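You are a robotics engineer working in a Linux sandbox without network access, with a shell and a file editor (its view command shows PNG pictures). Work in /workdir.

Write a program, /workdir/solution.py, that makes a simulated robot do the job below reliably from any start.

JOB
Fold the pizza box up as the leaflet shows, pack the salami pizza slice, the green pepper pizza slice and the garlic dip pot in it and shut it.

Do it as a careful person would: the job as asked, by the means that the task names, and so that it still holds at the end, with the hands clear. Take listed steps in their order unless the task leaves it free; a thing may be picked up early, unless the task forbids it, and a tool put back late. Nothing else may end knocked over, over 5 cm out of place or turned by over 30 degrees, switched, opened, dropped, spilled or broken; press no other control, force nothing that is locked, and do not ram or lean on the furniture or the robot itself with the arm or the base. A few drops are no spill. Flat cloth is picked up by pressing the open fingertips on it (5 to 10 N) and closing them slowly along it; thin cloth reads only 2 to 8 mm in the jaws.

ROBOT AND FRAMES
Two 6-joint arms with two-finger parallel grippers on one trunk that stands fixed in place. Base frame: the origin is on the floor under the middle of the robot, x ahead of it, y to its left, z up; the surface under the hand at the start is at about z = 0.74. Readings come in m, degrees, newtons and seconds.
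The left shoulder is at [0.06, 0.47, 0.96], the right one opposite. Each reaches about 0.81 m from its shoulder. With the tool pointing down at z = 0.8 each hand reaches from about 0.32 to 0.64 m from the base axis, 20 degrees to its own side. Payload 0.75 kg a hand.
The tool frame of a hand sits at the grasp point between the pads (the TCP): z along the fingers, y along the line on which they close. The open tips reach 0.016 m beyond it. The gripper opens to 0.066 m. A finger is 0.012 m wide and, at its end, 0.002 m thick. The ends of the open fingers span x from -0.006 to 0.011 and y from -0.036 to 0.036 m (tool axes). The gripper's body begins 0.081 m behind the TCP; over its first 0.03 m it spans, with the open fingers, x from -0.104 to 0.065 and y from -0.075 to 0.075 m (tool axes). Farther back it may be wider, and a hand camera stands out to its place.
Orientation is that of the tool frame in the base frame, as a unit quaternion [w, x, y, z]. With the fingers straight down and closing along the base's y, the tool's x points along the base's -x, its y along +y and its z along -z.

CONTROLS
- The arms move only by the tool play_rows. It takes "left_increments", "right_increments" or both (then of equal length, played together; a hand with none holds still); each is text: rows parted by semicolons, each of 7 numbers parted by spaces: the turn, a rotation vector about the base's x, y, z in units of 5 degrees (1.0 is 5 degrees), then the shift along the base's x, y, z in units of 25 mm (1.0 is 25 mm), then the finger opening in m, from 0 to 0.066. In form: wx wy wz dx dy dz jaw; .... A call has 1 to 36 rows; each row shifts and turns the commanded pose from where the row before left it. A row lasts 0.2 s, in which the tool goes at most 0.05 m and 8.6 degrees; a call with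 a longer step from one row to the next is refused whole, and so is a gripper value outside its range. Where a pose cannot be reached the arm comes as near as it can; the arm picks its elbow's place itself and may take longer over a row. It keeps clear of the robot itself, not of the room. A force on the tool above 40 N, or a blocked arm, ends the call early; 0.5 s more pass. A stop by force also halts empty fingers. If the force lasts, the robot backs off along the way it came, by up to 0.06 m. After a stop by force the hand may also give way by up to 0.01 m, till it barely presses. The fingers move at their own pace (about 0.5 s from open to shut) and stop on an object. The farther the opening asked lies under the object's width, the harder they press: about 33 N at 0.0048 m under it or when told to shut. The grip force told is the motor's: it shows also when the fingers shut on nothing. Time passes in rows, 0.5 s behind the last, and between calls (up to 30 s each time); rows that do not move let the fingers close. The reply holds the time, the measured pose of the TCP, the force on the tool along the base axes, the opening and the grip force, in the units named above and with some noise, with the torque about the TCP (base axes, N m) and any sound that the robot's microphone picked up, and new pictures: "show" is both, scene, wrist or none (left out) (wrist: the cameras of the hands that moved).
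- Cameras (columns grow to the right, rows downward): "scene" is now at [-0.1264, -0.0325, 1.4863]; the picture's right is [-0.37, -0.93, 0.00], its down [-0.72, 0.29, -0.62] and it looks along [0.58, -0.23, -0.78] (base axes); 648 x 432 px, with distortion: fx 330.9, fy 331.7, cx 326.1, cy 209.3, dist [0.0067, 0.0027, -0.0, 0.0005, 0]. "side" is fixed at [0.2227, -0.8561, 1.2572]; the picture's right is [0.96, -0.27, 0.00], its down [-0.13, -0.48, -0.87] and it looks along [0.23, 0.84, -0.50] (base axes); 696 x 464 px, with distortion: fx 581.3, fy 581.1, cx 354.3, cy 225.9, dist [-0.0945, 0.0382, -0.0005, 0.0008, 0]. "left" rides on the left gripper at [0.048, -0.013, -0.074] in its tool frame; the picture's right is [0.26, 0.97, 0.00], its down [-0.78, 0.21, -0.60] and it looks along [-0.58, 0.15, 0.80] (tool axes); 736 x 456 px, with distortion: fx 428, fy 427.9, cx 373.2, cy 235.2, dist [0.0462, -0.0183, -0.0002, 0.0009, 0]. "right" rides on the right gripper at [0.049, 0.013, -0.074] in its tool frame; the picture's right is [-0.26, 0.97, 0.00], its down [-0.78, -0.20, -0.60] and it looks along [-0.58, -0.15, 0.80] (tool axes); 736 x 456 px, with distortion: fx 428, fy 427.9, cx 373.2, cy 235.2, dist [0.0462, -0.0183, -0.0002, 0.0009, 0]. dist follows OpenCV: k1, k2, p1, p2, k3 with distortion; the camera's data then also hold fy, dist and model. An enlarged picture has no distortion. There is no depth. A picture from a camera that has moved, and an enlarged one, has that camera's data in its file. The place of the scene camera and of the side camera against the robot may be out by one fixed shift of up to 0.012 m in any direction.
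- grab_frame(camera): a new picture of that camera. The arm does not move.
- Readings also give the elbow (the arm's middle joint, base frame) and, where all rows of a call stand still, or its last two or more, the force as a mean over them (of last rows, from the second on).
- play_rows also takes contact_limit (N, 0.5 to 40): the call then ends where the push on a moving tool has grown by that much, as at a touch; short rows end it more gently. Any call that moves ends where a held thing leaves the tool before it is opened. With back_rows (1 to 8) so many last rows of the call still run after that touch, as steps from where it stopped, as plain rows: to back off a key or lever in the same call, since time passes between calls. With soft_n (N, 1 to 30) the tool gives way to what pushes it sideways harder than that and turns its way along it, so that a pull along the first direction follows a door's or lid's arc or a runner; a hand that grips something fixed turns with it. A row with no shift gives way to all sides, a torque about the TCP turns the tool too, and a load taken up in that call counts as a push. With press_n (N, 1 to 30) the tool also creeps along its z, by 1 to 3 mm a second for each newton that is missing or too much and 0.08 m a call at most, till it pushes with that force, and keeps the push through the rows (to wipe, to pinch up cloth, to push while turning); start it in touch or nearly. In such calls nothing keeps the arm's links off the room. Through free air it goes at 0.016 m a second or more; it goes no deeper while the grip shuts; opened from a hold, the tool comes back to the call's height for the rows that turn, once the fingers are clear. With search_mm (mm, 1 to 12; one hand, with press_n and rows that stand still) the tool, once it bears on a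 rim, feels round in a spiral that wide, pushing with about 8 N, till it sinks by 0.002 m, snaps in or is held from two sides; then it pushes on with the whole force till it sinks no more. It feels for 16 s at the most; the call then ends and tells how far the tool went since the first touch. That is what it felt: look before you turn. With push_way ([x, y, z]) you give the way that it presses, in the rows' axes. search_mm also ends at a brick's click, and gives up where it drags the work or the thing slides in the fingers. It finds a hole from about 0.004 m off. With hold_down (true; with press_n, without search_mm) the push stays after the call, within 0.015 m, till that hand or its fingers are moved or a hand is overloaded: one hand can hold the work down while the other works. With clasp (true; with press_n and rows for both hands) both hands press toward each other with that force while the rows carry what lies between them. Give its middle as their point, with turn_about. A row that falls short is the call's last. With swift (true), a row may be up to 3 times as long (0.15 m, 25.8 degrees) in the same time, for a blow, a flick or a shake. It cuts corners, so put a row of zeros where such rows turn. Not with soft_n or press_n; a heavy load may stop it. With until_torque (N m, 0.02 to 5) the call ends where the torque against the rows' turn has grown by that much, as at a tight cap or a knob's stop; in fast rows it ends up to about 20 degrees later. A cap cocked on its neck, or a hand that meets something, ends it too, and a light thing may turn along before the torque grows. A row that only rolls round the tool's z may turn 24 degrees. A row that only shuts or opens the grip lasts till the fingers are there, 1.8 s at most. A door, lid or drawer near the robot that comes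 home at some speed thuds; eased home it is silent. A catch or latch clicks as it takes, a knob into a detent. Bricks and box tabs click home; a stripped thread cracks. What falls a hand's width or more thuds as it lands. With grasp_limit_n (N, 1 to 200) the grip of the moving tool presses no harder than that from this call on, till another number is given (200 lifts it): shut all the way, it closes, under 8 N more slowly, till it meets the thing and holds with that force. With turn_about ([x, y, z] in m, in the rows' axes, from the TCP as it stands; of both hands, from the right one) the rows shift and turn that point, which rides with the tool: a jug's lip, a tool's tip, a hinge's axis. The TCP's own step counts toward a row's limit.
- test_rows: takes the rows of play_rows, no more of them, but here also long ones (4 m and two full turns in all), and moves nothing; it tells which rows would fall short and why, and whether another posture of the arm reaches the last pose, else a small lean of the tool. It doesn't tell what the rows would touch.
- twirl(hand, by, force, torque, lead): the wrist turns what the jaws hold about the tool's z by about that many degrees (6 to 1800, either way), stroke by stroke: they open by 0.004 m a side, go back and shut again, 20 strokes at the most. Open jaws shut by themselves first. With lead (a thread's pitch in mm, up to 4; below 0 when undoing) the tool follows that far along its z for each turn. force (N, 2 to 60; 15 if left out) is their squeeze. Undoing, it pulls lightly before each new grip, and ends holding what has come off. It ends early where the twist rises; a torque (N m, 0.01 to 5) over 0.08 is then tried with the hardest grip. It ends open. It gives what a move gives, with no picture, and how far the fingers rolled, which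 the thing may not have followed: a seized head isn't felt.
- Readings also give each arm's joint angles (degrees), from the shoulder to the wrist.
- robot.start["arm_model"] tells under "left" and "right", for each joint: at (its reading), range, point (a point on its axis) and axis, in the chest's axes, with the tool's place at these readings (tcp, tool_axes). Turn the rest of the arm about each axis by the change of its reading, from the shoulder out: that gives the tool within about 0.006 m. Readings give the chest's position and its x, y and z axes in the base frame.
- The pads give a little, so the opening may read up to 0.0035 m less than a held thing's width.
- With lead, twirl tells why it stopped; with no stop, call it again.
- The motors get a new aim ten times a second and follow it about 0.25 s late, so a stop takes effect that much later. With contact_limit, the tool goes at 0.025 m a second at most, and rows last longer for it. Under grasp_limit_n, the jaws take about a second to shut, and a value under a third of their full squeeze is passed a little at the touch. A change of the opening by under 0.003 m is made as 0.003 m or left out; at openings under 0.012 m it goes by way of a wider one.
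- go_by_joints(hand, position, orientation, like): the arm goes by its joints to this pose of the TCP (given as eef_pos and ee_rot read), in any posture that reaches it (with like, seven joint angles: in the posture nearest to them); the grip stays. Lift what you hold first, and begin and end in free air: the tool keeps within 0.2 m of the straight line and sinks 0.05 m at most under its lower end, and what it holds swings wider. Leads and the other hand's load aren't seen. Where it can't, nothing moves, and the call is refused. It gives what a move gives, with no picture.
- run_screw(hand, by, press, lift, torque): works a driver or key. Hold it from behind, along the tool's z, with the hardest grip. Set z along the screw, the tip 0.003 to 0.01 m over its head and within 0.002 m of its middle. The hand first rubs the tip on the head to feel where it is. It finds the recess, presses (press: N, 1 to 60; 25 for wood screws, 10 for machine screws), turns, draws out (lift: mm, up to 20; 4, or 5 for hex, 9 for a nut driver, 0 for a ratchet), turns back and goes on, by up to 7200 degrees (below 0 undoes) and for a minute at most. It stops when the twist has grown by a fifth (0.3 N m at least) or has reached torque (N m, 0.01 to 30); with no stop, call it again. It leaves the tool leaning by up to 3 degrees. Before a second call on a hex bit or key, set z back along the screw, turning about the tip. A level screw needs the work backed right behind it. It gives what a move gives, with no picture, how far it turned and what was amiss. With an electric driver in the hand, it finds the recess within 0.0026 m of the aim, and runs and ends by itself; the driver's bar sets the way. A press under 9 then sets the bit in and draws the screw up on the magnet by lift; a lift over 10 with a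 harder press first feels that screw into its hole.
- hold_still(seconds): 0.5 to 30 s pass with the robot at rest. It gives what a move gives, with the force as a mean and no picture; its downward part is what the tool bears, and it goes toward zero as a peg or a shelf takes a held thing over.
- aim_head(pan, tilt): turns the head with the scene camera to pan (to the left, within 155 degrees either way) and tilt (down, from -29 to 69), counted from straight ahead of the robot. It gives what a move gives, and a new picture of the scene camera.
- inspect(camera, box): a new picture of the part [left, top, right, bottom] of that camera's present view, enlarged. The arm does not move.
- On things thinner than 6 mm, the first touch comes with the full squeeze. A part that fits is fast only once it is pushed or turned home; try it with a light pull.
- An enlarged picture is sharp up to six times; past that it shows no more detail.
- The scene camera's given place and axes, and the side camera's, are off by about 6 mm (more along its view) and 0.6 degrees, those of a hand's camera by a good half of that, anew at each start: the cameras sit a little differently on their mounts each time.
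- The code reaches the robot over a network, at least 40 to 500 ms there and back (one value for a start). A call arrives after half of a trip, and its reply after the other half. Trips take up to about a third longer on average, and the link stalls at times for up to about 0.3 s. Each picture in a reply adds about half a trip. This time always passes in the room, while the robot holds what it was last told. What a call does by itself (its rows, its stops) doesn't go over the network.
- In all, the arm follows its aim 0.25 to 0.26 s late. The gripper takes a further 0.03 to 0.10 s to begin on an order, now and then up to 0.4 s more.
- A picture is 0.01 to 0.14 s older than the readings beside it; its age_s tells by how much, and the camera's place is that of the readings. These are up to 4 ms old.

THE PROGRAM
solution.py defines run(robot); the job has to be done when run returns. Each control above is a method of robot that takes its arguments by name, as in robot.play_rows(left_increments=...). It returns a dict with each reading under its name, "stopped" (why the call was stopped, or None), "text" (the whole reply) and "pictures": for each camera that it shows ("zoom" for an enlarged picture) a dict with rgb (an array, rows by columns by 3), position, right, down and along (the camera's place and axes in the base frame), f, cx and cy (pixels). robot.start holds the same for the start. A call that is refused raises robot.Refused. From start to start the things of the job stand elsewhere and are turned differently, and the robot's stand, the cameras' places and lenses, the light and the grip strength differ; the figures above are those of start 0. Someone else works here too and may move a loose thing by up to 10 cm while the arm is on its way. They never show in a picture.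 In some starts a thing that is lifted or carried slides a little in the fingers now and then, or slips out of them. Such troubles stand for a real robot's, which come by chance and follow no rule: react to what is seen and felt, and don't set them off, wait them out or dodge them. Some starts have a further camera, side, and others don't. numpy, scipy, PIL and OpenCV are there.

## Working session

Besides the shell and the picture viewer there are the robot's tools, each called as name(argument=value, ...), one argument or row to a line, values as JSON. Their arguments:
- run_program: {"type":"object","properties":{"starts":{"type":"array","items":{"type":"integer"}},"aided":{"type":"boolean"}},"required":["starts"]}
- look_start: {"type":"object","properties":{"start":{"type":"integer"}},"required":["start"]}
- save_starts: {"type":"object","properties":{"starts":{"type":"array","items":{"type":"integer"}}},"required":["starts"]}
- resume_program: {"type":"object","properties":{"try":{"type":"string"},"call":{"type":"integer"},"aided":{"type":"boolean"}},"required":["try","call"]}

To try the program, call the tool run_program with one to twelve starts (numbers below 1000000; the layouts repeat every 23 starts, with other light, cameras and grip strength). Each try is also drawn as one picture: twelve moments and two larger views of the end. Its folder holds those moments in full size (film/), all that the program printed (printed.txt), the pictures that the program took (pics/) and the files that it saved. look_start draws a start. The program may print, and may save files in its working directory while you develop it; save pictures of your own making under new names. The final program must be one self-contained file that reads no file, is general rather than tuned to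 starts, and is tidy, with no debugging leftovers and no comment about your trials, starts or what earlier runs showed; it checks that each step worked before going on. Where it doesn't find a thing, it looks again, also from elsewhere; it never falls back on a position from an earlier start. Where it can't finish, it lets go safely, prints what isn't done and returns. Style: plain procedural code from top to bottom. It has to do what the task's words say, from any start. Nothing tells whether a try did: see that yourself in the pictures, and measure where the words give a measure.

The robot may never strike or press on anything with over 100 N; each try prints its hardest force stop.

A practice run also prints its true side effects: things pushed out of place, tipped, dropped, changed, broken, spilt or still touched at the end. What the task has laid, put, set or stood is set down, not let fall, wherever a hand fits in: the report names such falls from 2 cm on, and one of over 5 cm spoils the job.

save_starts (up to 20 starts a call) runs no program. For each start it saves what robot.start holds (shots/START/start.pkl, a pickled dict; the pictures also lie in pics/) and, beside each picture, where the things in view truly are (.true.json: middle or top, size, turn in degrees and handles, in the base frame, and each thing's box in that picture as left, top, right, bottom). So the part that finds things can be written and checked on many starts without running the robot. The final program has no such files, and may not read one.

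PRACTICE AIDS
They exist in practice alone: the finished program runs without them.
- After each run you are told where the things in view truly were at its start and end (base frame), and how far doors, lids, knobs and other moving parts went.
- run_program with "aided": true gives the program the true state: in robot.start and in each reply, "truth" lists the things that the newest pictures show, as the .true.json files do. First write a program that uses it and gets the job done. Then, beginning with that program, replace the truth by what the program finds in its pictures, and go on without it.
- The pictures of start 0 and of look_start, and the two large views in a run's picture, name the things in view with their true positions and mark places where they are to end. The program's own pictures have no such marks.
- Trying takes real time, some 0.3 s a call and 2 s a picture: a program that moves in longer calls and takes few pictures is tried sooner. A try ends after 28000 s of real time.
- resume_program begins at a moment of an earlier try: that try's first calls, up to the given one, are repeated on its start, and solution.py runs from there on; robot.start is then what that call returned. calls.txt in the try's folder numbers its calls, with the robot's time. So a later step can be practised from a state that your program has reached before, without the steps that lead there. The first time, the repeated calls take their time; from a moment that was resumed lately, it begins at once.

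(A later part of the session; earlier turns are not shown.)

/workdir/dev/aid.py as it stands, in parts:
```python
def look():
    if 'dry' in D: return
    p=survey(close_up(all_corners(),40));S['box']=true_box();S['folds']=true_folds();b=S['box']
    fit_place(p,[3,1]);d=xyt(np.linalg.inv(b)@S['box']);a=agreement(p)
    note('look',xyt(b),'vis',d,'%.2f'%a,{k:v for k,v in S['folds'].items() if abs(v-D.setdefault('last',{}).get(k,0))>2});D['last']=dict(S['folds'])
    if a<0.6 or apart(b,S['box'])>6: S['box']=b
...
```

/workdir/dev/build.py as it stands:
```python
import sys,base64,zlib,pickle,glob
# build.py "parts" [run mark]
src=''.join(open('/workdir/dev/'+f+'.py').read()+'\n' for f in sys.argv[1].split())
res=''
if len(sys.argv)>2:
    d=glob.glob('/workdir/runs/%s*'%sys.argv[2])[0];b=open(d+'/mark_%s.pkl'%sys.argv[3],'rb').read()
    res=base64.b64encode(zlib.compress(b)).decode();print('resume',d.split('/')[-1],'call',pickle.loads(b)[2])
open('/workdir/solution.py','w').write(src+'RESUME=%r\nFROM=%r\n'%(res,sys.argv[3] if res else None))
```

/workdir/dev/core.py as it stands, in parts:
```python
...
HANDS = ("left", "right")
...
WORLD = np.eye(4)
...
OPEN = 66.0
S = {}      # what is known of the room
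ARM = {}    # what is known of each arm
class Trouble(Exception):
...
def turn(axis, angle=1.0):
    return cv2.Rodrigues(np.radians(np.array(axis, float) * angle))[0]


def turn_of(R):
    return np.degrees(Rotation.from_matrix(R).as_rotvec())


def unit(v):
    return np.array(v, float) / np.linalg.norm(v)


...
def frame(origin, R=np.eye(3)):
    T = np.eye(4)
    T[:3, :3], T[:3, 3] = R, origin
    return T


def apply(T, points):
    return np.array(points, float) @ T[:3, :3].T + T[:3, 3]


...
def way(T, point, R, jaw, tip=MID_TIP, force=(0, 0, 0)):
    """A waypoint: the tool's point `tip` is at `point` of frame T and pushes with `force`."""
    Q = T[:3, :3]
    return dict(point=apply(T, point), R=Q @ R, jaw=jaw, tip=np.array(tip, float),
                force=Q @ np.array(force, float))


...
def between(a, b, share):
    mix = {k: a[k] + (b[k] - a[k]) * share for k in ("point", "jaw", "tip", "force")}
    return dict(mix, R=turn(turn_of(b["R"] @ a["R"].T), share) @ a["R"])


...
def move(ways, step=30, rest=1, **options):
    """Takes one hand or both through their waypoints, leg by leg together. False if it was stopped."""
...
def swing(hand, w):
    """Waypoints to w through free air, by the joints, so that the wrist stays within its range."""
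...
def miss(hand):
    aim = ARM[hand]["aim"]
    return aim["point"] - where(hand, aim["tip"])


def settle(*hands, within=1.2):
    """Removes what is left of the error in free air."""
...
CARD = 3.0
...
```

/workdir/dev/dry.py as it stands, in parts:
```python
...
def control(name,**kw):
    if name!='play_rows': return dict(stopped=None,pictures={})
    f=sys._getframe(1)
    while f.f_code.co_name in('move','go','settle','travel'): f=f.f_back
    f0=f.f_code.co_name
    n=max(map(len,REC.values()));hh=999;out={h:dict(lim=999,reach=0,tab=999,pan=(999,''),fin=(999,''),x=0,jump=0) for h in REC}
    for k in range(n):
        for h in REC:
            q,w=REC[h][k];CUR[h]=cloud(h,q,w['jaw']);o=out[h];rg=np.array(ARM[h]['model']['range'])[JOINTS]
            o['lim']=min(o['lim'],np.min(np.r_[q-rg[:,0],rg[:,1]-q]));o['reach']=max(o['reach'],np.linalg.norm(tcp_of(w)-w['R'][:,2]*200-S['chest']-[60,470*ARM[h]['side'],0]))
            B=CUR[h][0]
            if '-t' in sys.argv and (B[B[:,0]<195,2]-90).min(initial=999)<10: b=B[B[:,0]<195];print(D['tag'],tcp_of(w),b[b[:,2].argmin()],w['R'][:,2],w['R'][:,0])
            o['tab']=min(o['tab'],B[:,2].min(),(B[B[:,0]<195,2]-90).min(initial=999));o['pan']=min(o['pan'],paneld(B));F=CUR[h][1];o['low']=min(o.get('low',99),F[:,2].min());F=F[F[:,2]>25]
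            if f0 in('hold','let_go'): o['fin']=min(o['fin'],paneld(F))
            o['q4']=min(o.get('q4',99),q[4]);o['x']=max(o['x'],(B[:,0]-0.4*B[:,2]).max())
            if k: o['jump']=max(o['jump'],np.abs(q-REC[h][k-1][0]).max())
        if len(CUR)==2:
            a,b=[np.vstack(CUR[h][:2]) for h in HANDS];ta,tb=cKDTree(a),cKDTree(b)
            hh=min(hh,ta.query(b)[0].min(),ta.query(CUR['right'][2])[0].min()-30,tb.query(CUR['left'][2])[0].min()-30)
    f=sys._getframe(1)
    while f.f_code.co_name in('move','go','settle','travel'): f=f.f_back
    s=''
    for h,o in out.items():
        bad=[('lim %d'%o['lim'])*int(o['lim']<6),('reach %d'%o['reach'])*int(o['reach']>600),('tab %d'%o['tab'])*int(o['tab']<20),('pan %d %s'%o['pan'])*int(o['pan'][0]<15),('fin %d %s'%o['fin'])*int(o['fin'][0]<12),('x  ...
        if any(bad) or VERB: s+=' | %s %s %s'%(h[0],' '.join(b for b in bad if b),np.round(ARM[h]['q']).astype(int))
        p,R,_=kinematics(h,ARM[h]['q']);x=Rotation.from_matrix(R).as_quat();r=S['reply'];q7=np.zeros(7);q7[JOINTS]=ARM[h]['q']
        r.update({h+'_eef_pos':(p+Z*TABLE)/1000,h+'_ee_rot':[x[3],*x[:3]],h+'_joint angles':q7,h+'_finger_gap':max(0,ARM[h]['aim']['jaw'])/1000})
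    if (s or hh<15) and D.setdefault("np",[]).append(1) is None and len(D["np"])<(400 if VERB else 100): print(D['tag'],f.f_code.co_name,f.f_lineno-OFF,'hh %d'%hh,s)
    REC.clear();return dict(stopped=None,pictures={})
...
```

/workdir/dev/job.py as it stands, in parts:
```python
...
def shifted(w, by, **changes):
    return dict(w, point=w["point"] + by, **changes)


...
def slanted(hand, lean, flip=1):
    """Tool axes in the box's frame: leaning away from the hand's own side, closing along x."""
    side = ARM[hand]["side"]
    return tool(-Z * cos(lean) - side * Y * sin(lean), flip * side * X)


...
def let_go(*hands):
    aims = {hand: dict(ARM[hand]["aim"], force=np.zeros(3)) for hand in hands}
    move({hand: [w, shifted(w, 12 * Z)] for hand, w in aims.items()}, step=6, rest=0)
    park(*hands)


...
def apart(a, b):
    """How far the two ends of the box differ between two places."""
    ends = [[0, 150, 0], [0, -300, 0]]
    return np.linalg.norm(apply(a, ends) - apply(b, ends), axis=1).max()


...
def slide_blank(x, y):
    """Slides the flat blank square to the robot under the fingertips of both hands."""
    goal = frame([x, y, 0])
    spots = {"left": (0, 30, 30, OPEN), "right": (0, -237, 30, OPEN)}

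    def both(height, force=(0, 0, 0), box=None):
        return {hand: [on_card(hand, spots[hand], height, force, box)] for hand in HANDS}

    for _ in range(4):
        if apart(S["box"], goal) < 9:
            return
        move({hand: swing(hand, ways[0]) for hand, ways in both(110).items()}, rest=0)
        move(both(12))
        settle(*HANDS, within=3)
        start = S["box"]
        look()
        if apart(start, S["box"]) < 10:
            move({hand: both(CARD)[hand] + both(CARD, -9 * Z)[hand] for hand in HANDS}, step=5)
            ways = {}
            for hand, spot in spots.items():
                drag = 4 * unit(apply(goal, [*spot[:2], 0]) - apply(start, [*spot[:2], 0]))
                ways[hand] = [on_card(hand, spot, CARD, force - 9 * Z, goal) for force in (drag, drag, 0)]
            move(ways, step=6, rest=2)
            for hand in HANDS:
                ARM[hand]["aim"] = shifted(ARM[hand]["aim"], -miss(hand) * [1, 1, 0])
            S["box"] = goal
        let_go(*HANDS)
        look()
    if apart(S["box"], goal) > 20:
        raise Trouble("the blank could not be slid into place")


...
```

```bash
cd /workdir/dev; sed -i "s/max(0,ARM\[h\]\['aim'\]\['jaw'\])/max(2,ARM[h]['aim']['jaw'])/; s/in('move','go','settle','travel')/in('move','go','settle','travel','work')/g" dry.py;  python3 dry.py | cut -c1-170 | head -70;  python3 dry.py -e "
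import json,glob
S['overview']=0
for s in range(23):
    t=[t for f in glob.glob(f'/workdir/shots/{s}/pics/*.true.json') for t in json.load(open(f))['things'] if t['name']=='pizza box'][0]
    class Rb: start=pickle.load(open(f'/workdir/shots/{s}/start.pkl','rb'))
    wake(Rb);S['box']=frame([t['centre'][0]*1000,t['centre'][1]*1000,0],turn(Z,t['yaw']-180));D['tag']=str(s);park(*HANDS)
    photo=lambda h:0
    for h in HANDS:
        for v in VIEWS[h]: view_from(h,*v)
        park(h)
    slide_blank(410,122)
" | cut -c1-170
```

```text
roll roll_inner_wall 342 hh 60  | l pan 11 inner wall [ 28  29 110  38  38  -7]
fold_wings hold 57 hh 268  | l pan 14 far back ear [ 50  53  72  48  35 -78]
fold_wings hold 59 hh 297  | l pan 14 near back ear [ 50  54  71  49  34 -79]
far wing fold_up 241 hh 31  | l pan 14 near back ear [ 50  54  71  49  34 -79]
far wing fold_up 243 hh 33  | l pan 14 near back ear [ 50  54  71  49  34 -79]
far wing follow 203 hh 61  | l pan 14 near back ear [ 50  54  71  49  34 -79]
far wing follow 203 hh 59  | l pan 14 near back ear [ 50  54  71  49  34 -79]
far wing follow 203 hh 58  | l pan 14 near back ear [ 50  54  71  49  34 -79]
far wing follow 203 hh 58  | l pan 14 near back ear [ 50  54  71  49  34 -79]
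far wing follow 203 hh 58  | l pan 14 near back ear [ 50  54  71  49  34 -79]
far wing follow 203 hh 57  | l pan 14 near back ear [ 50  54  71  49  34 -79]
far wing follow 203 hh 55  | l pan 14 near back ear [ 50  54  71  49  34 -79]
far wing follow 203 hh 54  | l pan 14 near back ear [ 50  54  71  49  34 -79]
far wing follow 203 hh 47  | l pan 14 near back ear [ 50  54  71  49  34 -79]
far wing follow 203 hh 45  | l pan 14 near back ear [ 50  54  71  49  34 -79]
far wing follow 203 hh 45  | l pan 14 near back ear [ 50  54  71  49  34 -79]
far wing follow 203 hh 45  | l pan 14 near back ear [ 50  54  71  49  34 -79]
far wing fold_up 261 hh 45  | l pan 14 near back ear [ 50  54  71  49  34 -79]
far wing let_go 40 hh 294  | l pan 14 far back ear [ 50  53  72  48  35 -78]
far wing hold 57 hh 289  | l pan 14 far back ear [ 48  52  74  46  27 -67]
far wing hold 59 hh 315  | l pan 14 far back ear [ 48  53  74  47  26 -68]
near wing fold_up 241 hh 31  | l pan 14 far back ear [ 48  53  74  47  26 -68]
near wing fold_up 243 hh 33  | l pan 14 far back ear [ 48  53  74  47  26 -68]
near wing follow 203 hh 61  | l pan 14 far back ear [ 48  53  74  47  26 -68]
near wing follow 203 hh 59  | l pan 14 far back ear [ 48  53  74  47  26 -68]
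near wing follow 203 hh 58  | l pan 14 far back ear [ 48  53  74  47  26 -68]
near wing follow 203 hh 58  | l pan 14 far back ear [ 48  53  74  47  26 -68]
near wing follow 203 hh 58  | l pan 14 far back ear [ 48  53  74  47  26 -68]
near wing follow 203 hh 57  | l pan 14 far back ear [ 48  53  74  47  26 -68]
near wing follow 203 hh 55  | l pan 14 far back ear [ 48  53  74  47  26 -68]
near wing follow 203 hh 54  | l pan 14 far back ear [ 48  53  74  47  26 -68]
near wing follow 203 hh 47  | l pan 14 far back ear [ 48  53  74  47  26 -68]
near wing follow 203 hh 45  | l pan 14 far back ear [ 48  53  74  47  26 -68]
near wing follow 203 hh 45  | l pan 14 far back ear [ 48  53  74  47  26 -68]
near wing follow 203 hh 45  | l pan 14 far back ear [ 48  53  74  47  26 -68]
near wing fold_up 261 hh 45  | l pan 14 far back ear [ 48  53  74  47  26 -68]
near wing let_go 40 hh 313  | l pan 14 far back ear [ 48  51  74  45  27 -67]
fold_flap hold 57 hh 289  | l pan 14 far back ear [ 48  52  74  46  27 -67]
fold_flap hold 59 hh 315  | l pan 14 far back ear [ 48  53  74  47  26 -68]
flap fold_up 241 hh 41  | l pan 14 far back ear [ 48  53  74  47  26 -68]
flap fold_up 243 hh 41  | l pan 14 far back ear [ 48  53  74  47  26 -68]
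flap follow 203 hh 56  | l pan 14 far back ear [ 48  53  74  47  26 -68]
flap follow 203 hh 53  | l pan 14 far back ear [ 48  53  74  47  26 -68]
flap follow 203 hh 49  | l pan 14 far back ear [ 48  53  74  47  26 -68]
flap follow 203 hh 49  | l pan 14 far back ear [ 48  53  74  47  26 -68]
flap follow 203 hh 48  | l pan 14 far back ear [ 48  53  74  47  26 -68]
flap follow 203 hh 43  | l pan 14 far back ear [ 48  53  74  47  26 -68]
flap follow 203 hh 32  | l pan 14 far back ear [ 48  53  74  47  26 -68]
flap follow 203 hh 32  | l pan 14 far back ear [ 48  53  74  47  26 -68]
flap follow 203 hh 34  | l pan 14 far back ear [ 48  53  74  47  26 -68]
flap follow 203 hh 38  | l pan 14 far back ear [ 48  53  74  47  26 -68]
flap follow 203 hh 39  | l pan 14 far back ear [ 48  53  74  47  26 -68]
flap follow 203 hh 41  | l pan 14 far back ear [ 48  53  74  47  26 -68]
flap fold_up 261 hh 37  | l pan 14 far back ear [ 48  53  74  47  26 -68]
flap let_go 40 hh 313  | l pan 14 far back ear [ 48  51  74  45  27 -67]
salami pizza slice pack 469 hh 688  | r x 613 [  2  48  55  23  78 -95]
salami pizza slice pack 471 hh 709  | r x 637 [  2  52  58  23  71 -98]
salami pizza slice pack 473 hh 712  | r x 637 [  2  52  58  23  71 -98]
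salami pizza slice pack 475 hh 714  | r x 649 [  2  56  59  24  68 -99]
salami pizza slice pack 477 hh 718  | r x 649 [  2  56  59  24  68 -99]
salami pizza slice pack 480 hh 715  | r x 647 [  2  54  59  24  69 -99]
salami pizza slice pack 481 hh 227  | r x 636 [ 57  57  55   7  47 -17]
salami pizza slice pack 485 hh 247  | r pan 14 far back ear [ 57  58  55   7  45 -17]
salami pizza slice pack 486 hh 251  | r pan 14 far back ear [ 57  58  55   7  45 -17]
green pepper pizza slice pack 485 hh 232  | r pan 14 near back ear [ 62  54  64  18  46 -47]
green pepper pizza slice pack 486 hh 237  | r pan 14 near back ear [ 62  54  64  18  46 -47]
garlic dip pot pack 481 hh 167  | r lim 5 [ 61  64  44  19  43 -34]
garlic dip pot pack 485 hh 195  | r lim 4 [ 61  66  43  19  42 -34]
garlic dip pot pack 486 hh 199  | r lim 4 [ 61  66  43  19  42 -34]
garlic dip pot pack 487 hh 189  | r lim 4 [ 61  63  44  18  44 -33]
1 slide_blank 134 hh 163  | r tab -5 jump 69 q4 2 [  58   26  125  103    2 -108]
1 slide_blank 139 hh 163  | r tab -14 q4 2 [  58   28  125  131    3 -135]
1 slide_blank 144 hh 155  | r tab -15 q4 3 [ 36  38 100  49  33 -94]
2 slide_blank 134 hh 163  | r tab -5 jump 35 q4 4 [ 63  27 122 -78   5  86]
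2 slide_blank 139 hh 163  | r tab -14 q4 4 [ 63  29 122 -96   5 104]
2 slide_blank 144 hh 150  | r tab -14 jump 31 q4 -32 [  36   38  100 -131  -33   86]
2 let_go 40 hh 163  | r q4 -33 [  36   37  100 -133  -34   88]
2 park 32 hh 163  | r q4 -43 [  36   25   98 -144  -44  102]
2 park 34 hh 185  | r jump 22 q4 -38 [  9 -17 130   0  67   0]
9 slide_blank 134 hh 163  | r jump 23 q4 11 [  47   23  131  101   11 -121]
9 slide_blank 139 hh 163  | r q4 11 [  47   25  130  109   11 -129]
9 slide_blank 144 hh 158  | r q4 11 [ 36  38 100  49  32 -94]
11 park 32 hh 188  | l reach 605 [ 64  47  15   0 119  64]
11 park 34 hh 223  | l reach 600 [  9 -17 130   0  67   0]
11 slide_blank 134 hh 163  | r jump 26 q4 8 [  49   26  124   86    8 -100]
11 slide_blank 139 hh 163  | r q4 8 [  49   28  124   96    8 -111]
11 slide_blank 144 hh 156  | r q4 9 [ 36  38 100  49  33 -94]
14 slide_blank 134 hh 163  | r q4 7 [ 52  30 115  49   8 -60]
14 slide_blank 139 hh 163  | r q4 7 [ 52  32 115  57   7 -68]
14 slide_blank 144 hh 156  | r q4 8 [ 36  38 100  49  33 -94]
18 park 32 hh 294  | l reach 600 [ 57  45  27   0 109  57]
18 slide_blank 134 hh 163  | r tab -5 jump 83 q4 1 [ 61  26 124 -98   1 100]
18 slide_blank 139 hh 163  | r tab -14 q4 1 [  61   28  124 -146    2  148]
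18 slide_blank 144 hh 153  | r lim -136 tab -15 jump 44 q4 1 [  36   38  100 -311   32  266]
18 let_go 40 hh 163  | r lim -137 [  36   37  100 -313   34  268]
18 park 32 hh 163  | r lim -149 [  36   25   98 -324   44  282]
18 park 34 hh 179  | r lim -142 [ 17  -5 121 -95  60  83]
20 slide_blank 134 hh 163  | r q4 9 [ 46  29 117  62   9 -76]
20 slide_blank 139 hh 163  | r q4 8 [ 46  31 117  70   9 -84]
20 slide_blank 144 hh 155  | r q4 10 [ 36  38 100  49  33 -94]
```

```bash
cd /workdir/dev; python3 - <<'E'
s=open('job.py').read()
a=s.index('    spots = {"left": (0, 30, 30, OPEN)');b=s.index('    if apart(S["box"], goal) > 20:\n        raise Trouble("the blank')
s=s[:a]+'''    spots, leans = {"left": (0, 30), "right": (35, -237)}, {"left": 25, "right": 8}

    def at(hand, box, height, force=(0, 0, 0)):
        return way(WORLD, apply(box, [*spots[hand], height]), slanted(hand, leans[hand]), 0, (6, 0, 16), force)

    for _ in range(4):
        start = S["box"]
        if apart(start, goal) < 9:
            return
        move({hand: swing(hand, at(hand, start, 110)) for hand in HANDS}, rest=0)
        move({hand: [at(hand, start, 12)] for hand in HANDS})
        settle(*HANDS, within=3)
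        look()
        if apart(start, S["box"]) < 10:
            move({hand: [at(hand, start, CARD), at(hand, start, CARD, -9 * Z)] for hand in HANDS}, step=5)
            ways = {}
            for hand in HANDS:
                drag = 3 * unit(at(hand, goal, 0)["point"] - at(hand, start, 0)["point"])
                ways[hand] = [at(hand, start, CARD, drag - 9 * Z), at(hand, goal, CARD, drag - 9 * Z),
                              at(hand, goal, CARD, -9 * Z)]
            count = int(apart(start, goal) / 6) + 2
            for hand, (first, second, last) in ways.items():
                ways[hand] = [between(first, second, k / count) for k in range(count + 1)] + [last]
            move(ways, step=8, rest=2)
            for hand in HANDS:
                ARM[hand]["aim"] = shifted(ARM[hand]["aim"], -miss(hand) * [1, 1, 0])
            S["box"] = goal
        let_go(*HANDS)
        look()
'''+s[b:]
# the two fingertips keep their distance only if the blank's pose is interpolated
a=s.index('            ways = {}\n            for hand in HANDS:\n                drag');b=s.index('            move(ways, step=8, rest=2)')
s=s[:a]+'''            ways, swivel = {}, turn_of(start[:3, :3])
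            stops = [frame(start[:3, 3] + (goal - start)[:3, 3] * k, turn(swivel, 1 - k)) for k in np.linspace(0, 1, 5)]
            for hand in HANDS:
                drag = 3 * unit(at(hand, goal, 0)["point"] - at(hand, start, 0)["point"])
                ways[hand] = [at(hand, box, CARD, drag - 9 * Z) for box in stops] + [at(hand, goal, CARD, -9 * Z)]
'''+s[b:].replace('move(ways, step=8, rest=2)','move(ways, step=6, rest=2)')
open('job.py','w').write(s)
E
python3 build.py "core eyes job hooks aid"; python3 dry.py -e "
import json,glob
S['overview']=0
for s in range(23):
    t=[t for f in glob.glob(f'/workdir/shots/{s}/pics/*.true.json') for t in json.load(open(f))['things'] if t['name']=='pizza box'][0]
    class Rb: start=pickle.load(open(f'/workdir/shots/{s}/start.pkl','rb'))
    wake(Rb);S['box']=frame([t['centre'][0]*1000,t['centre'][1]*1000,0],turn(Z,t['yaw']-180));D['tag']=str(s);park(*HANDS)
    slide_blank(410,122)
" | cut -c1-170
```

```text
11 park 32 hh 188  | l reach 605 [ 64  47  15   0 119  64]
11 park 34 hh 223  | l reach 600 [  9 -17 130   0  67   0]
18 park 32 hh 294  | l reach 600 [ 57  45  27   0 109  57]
```

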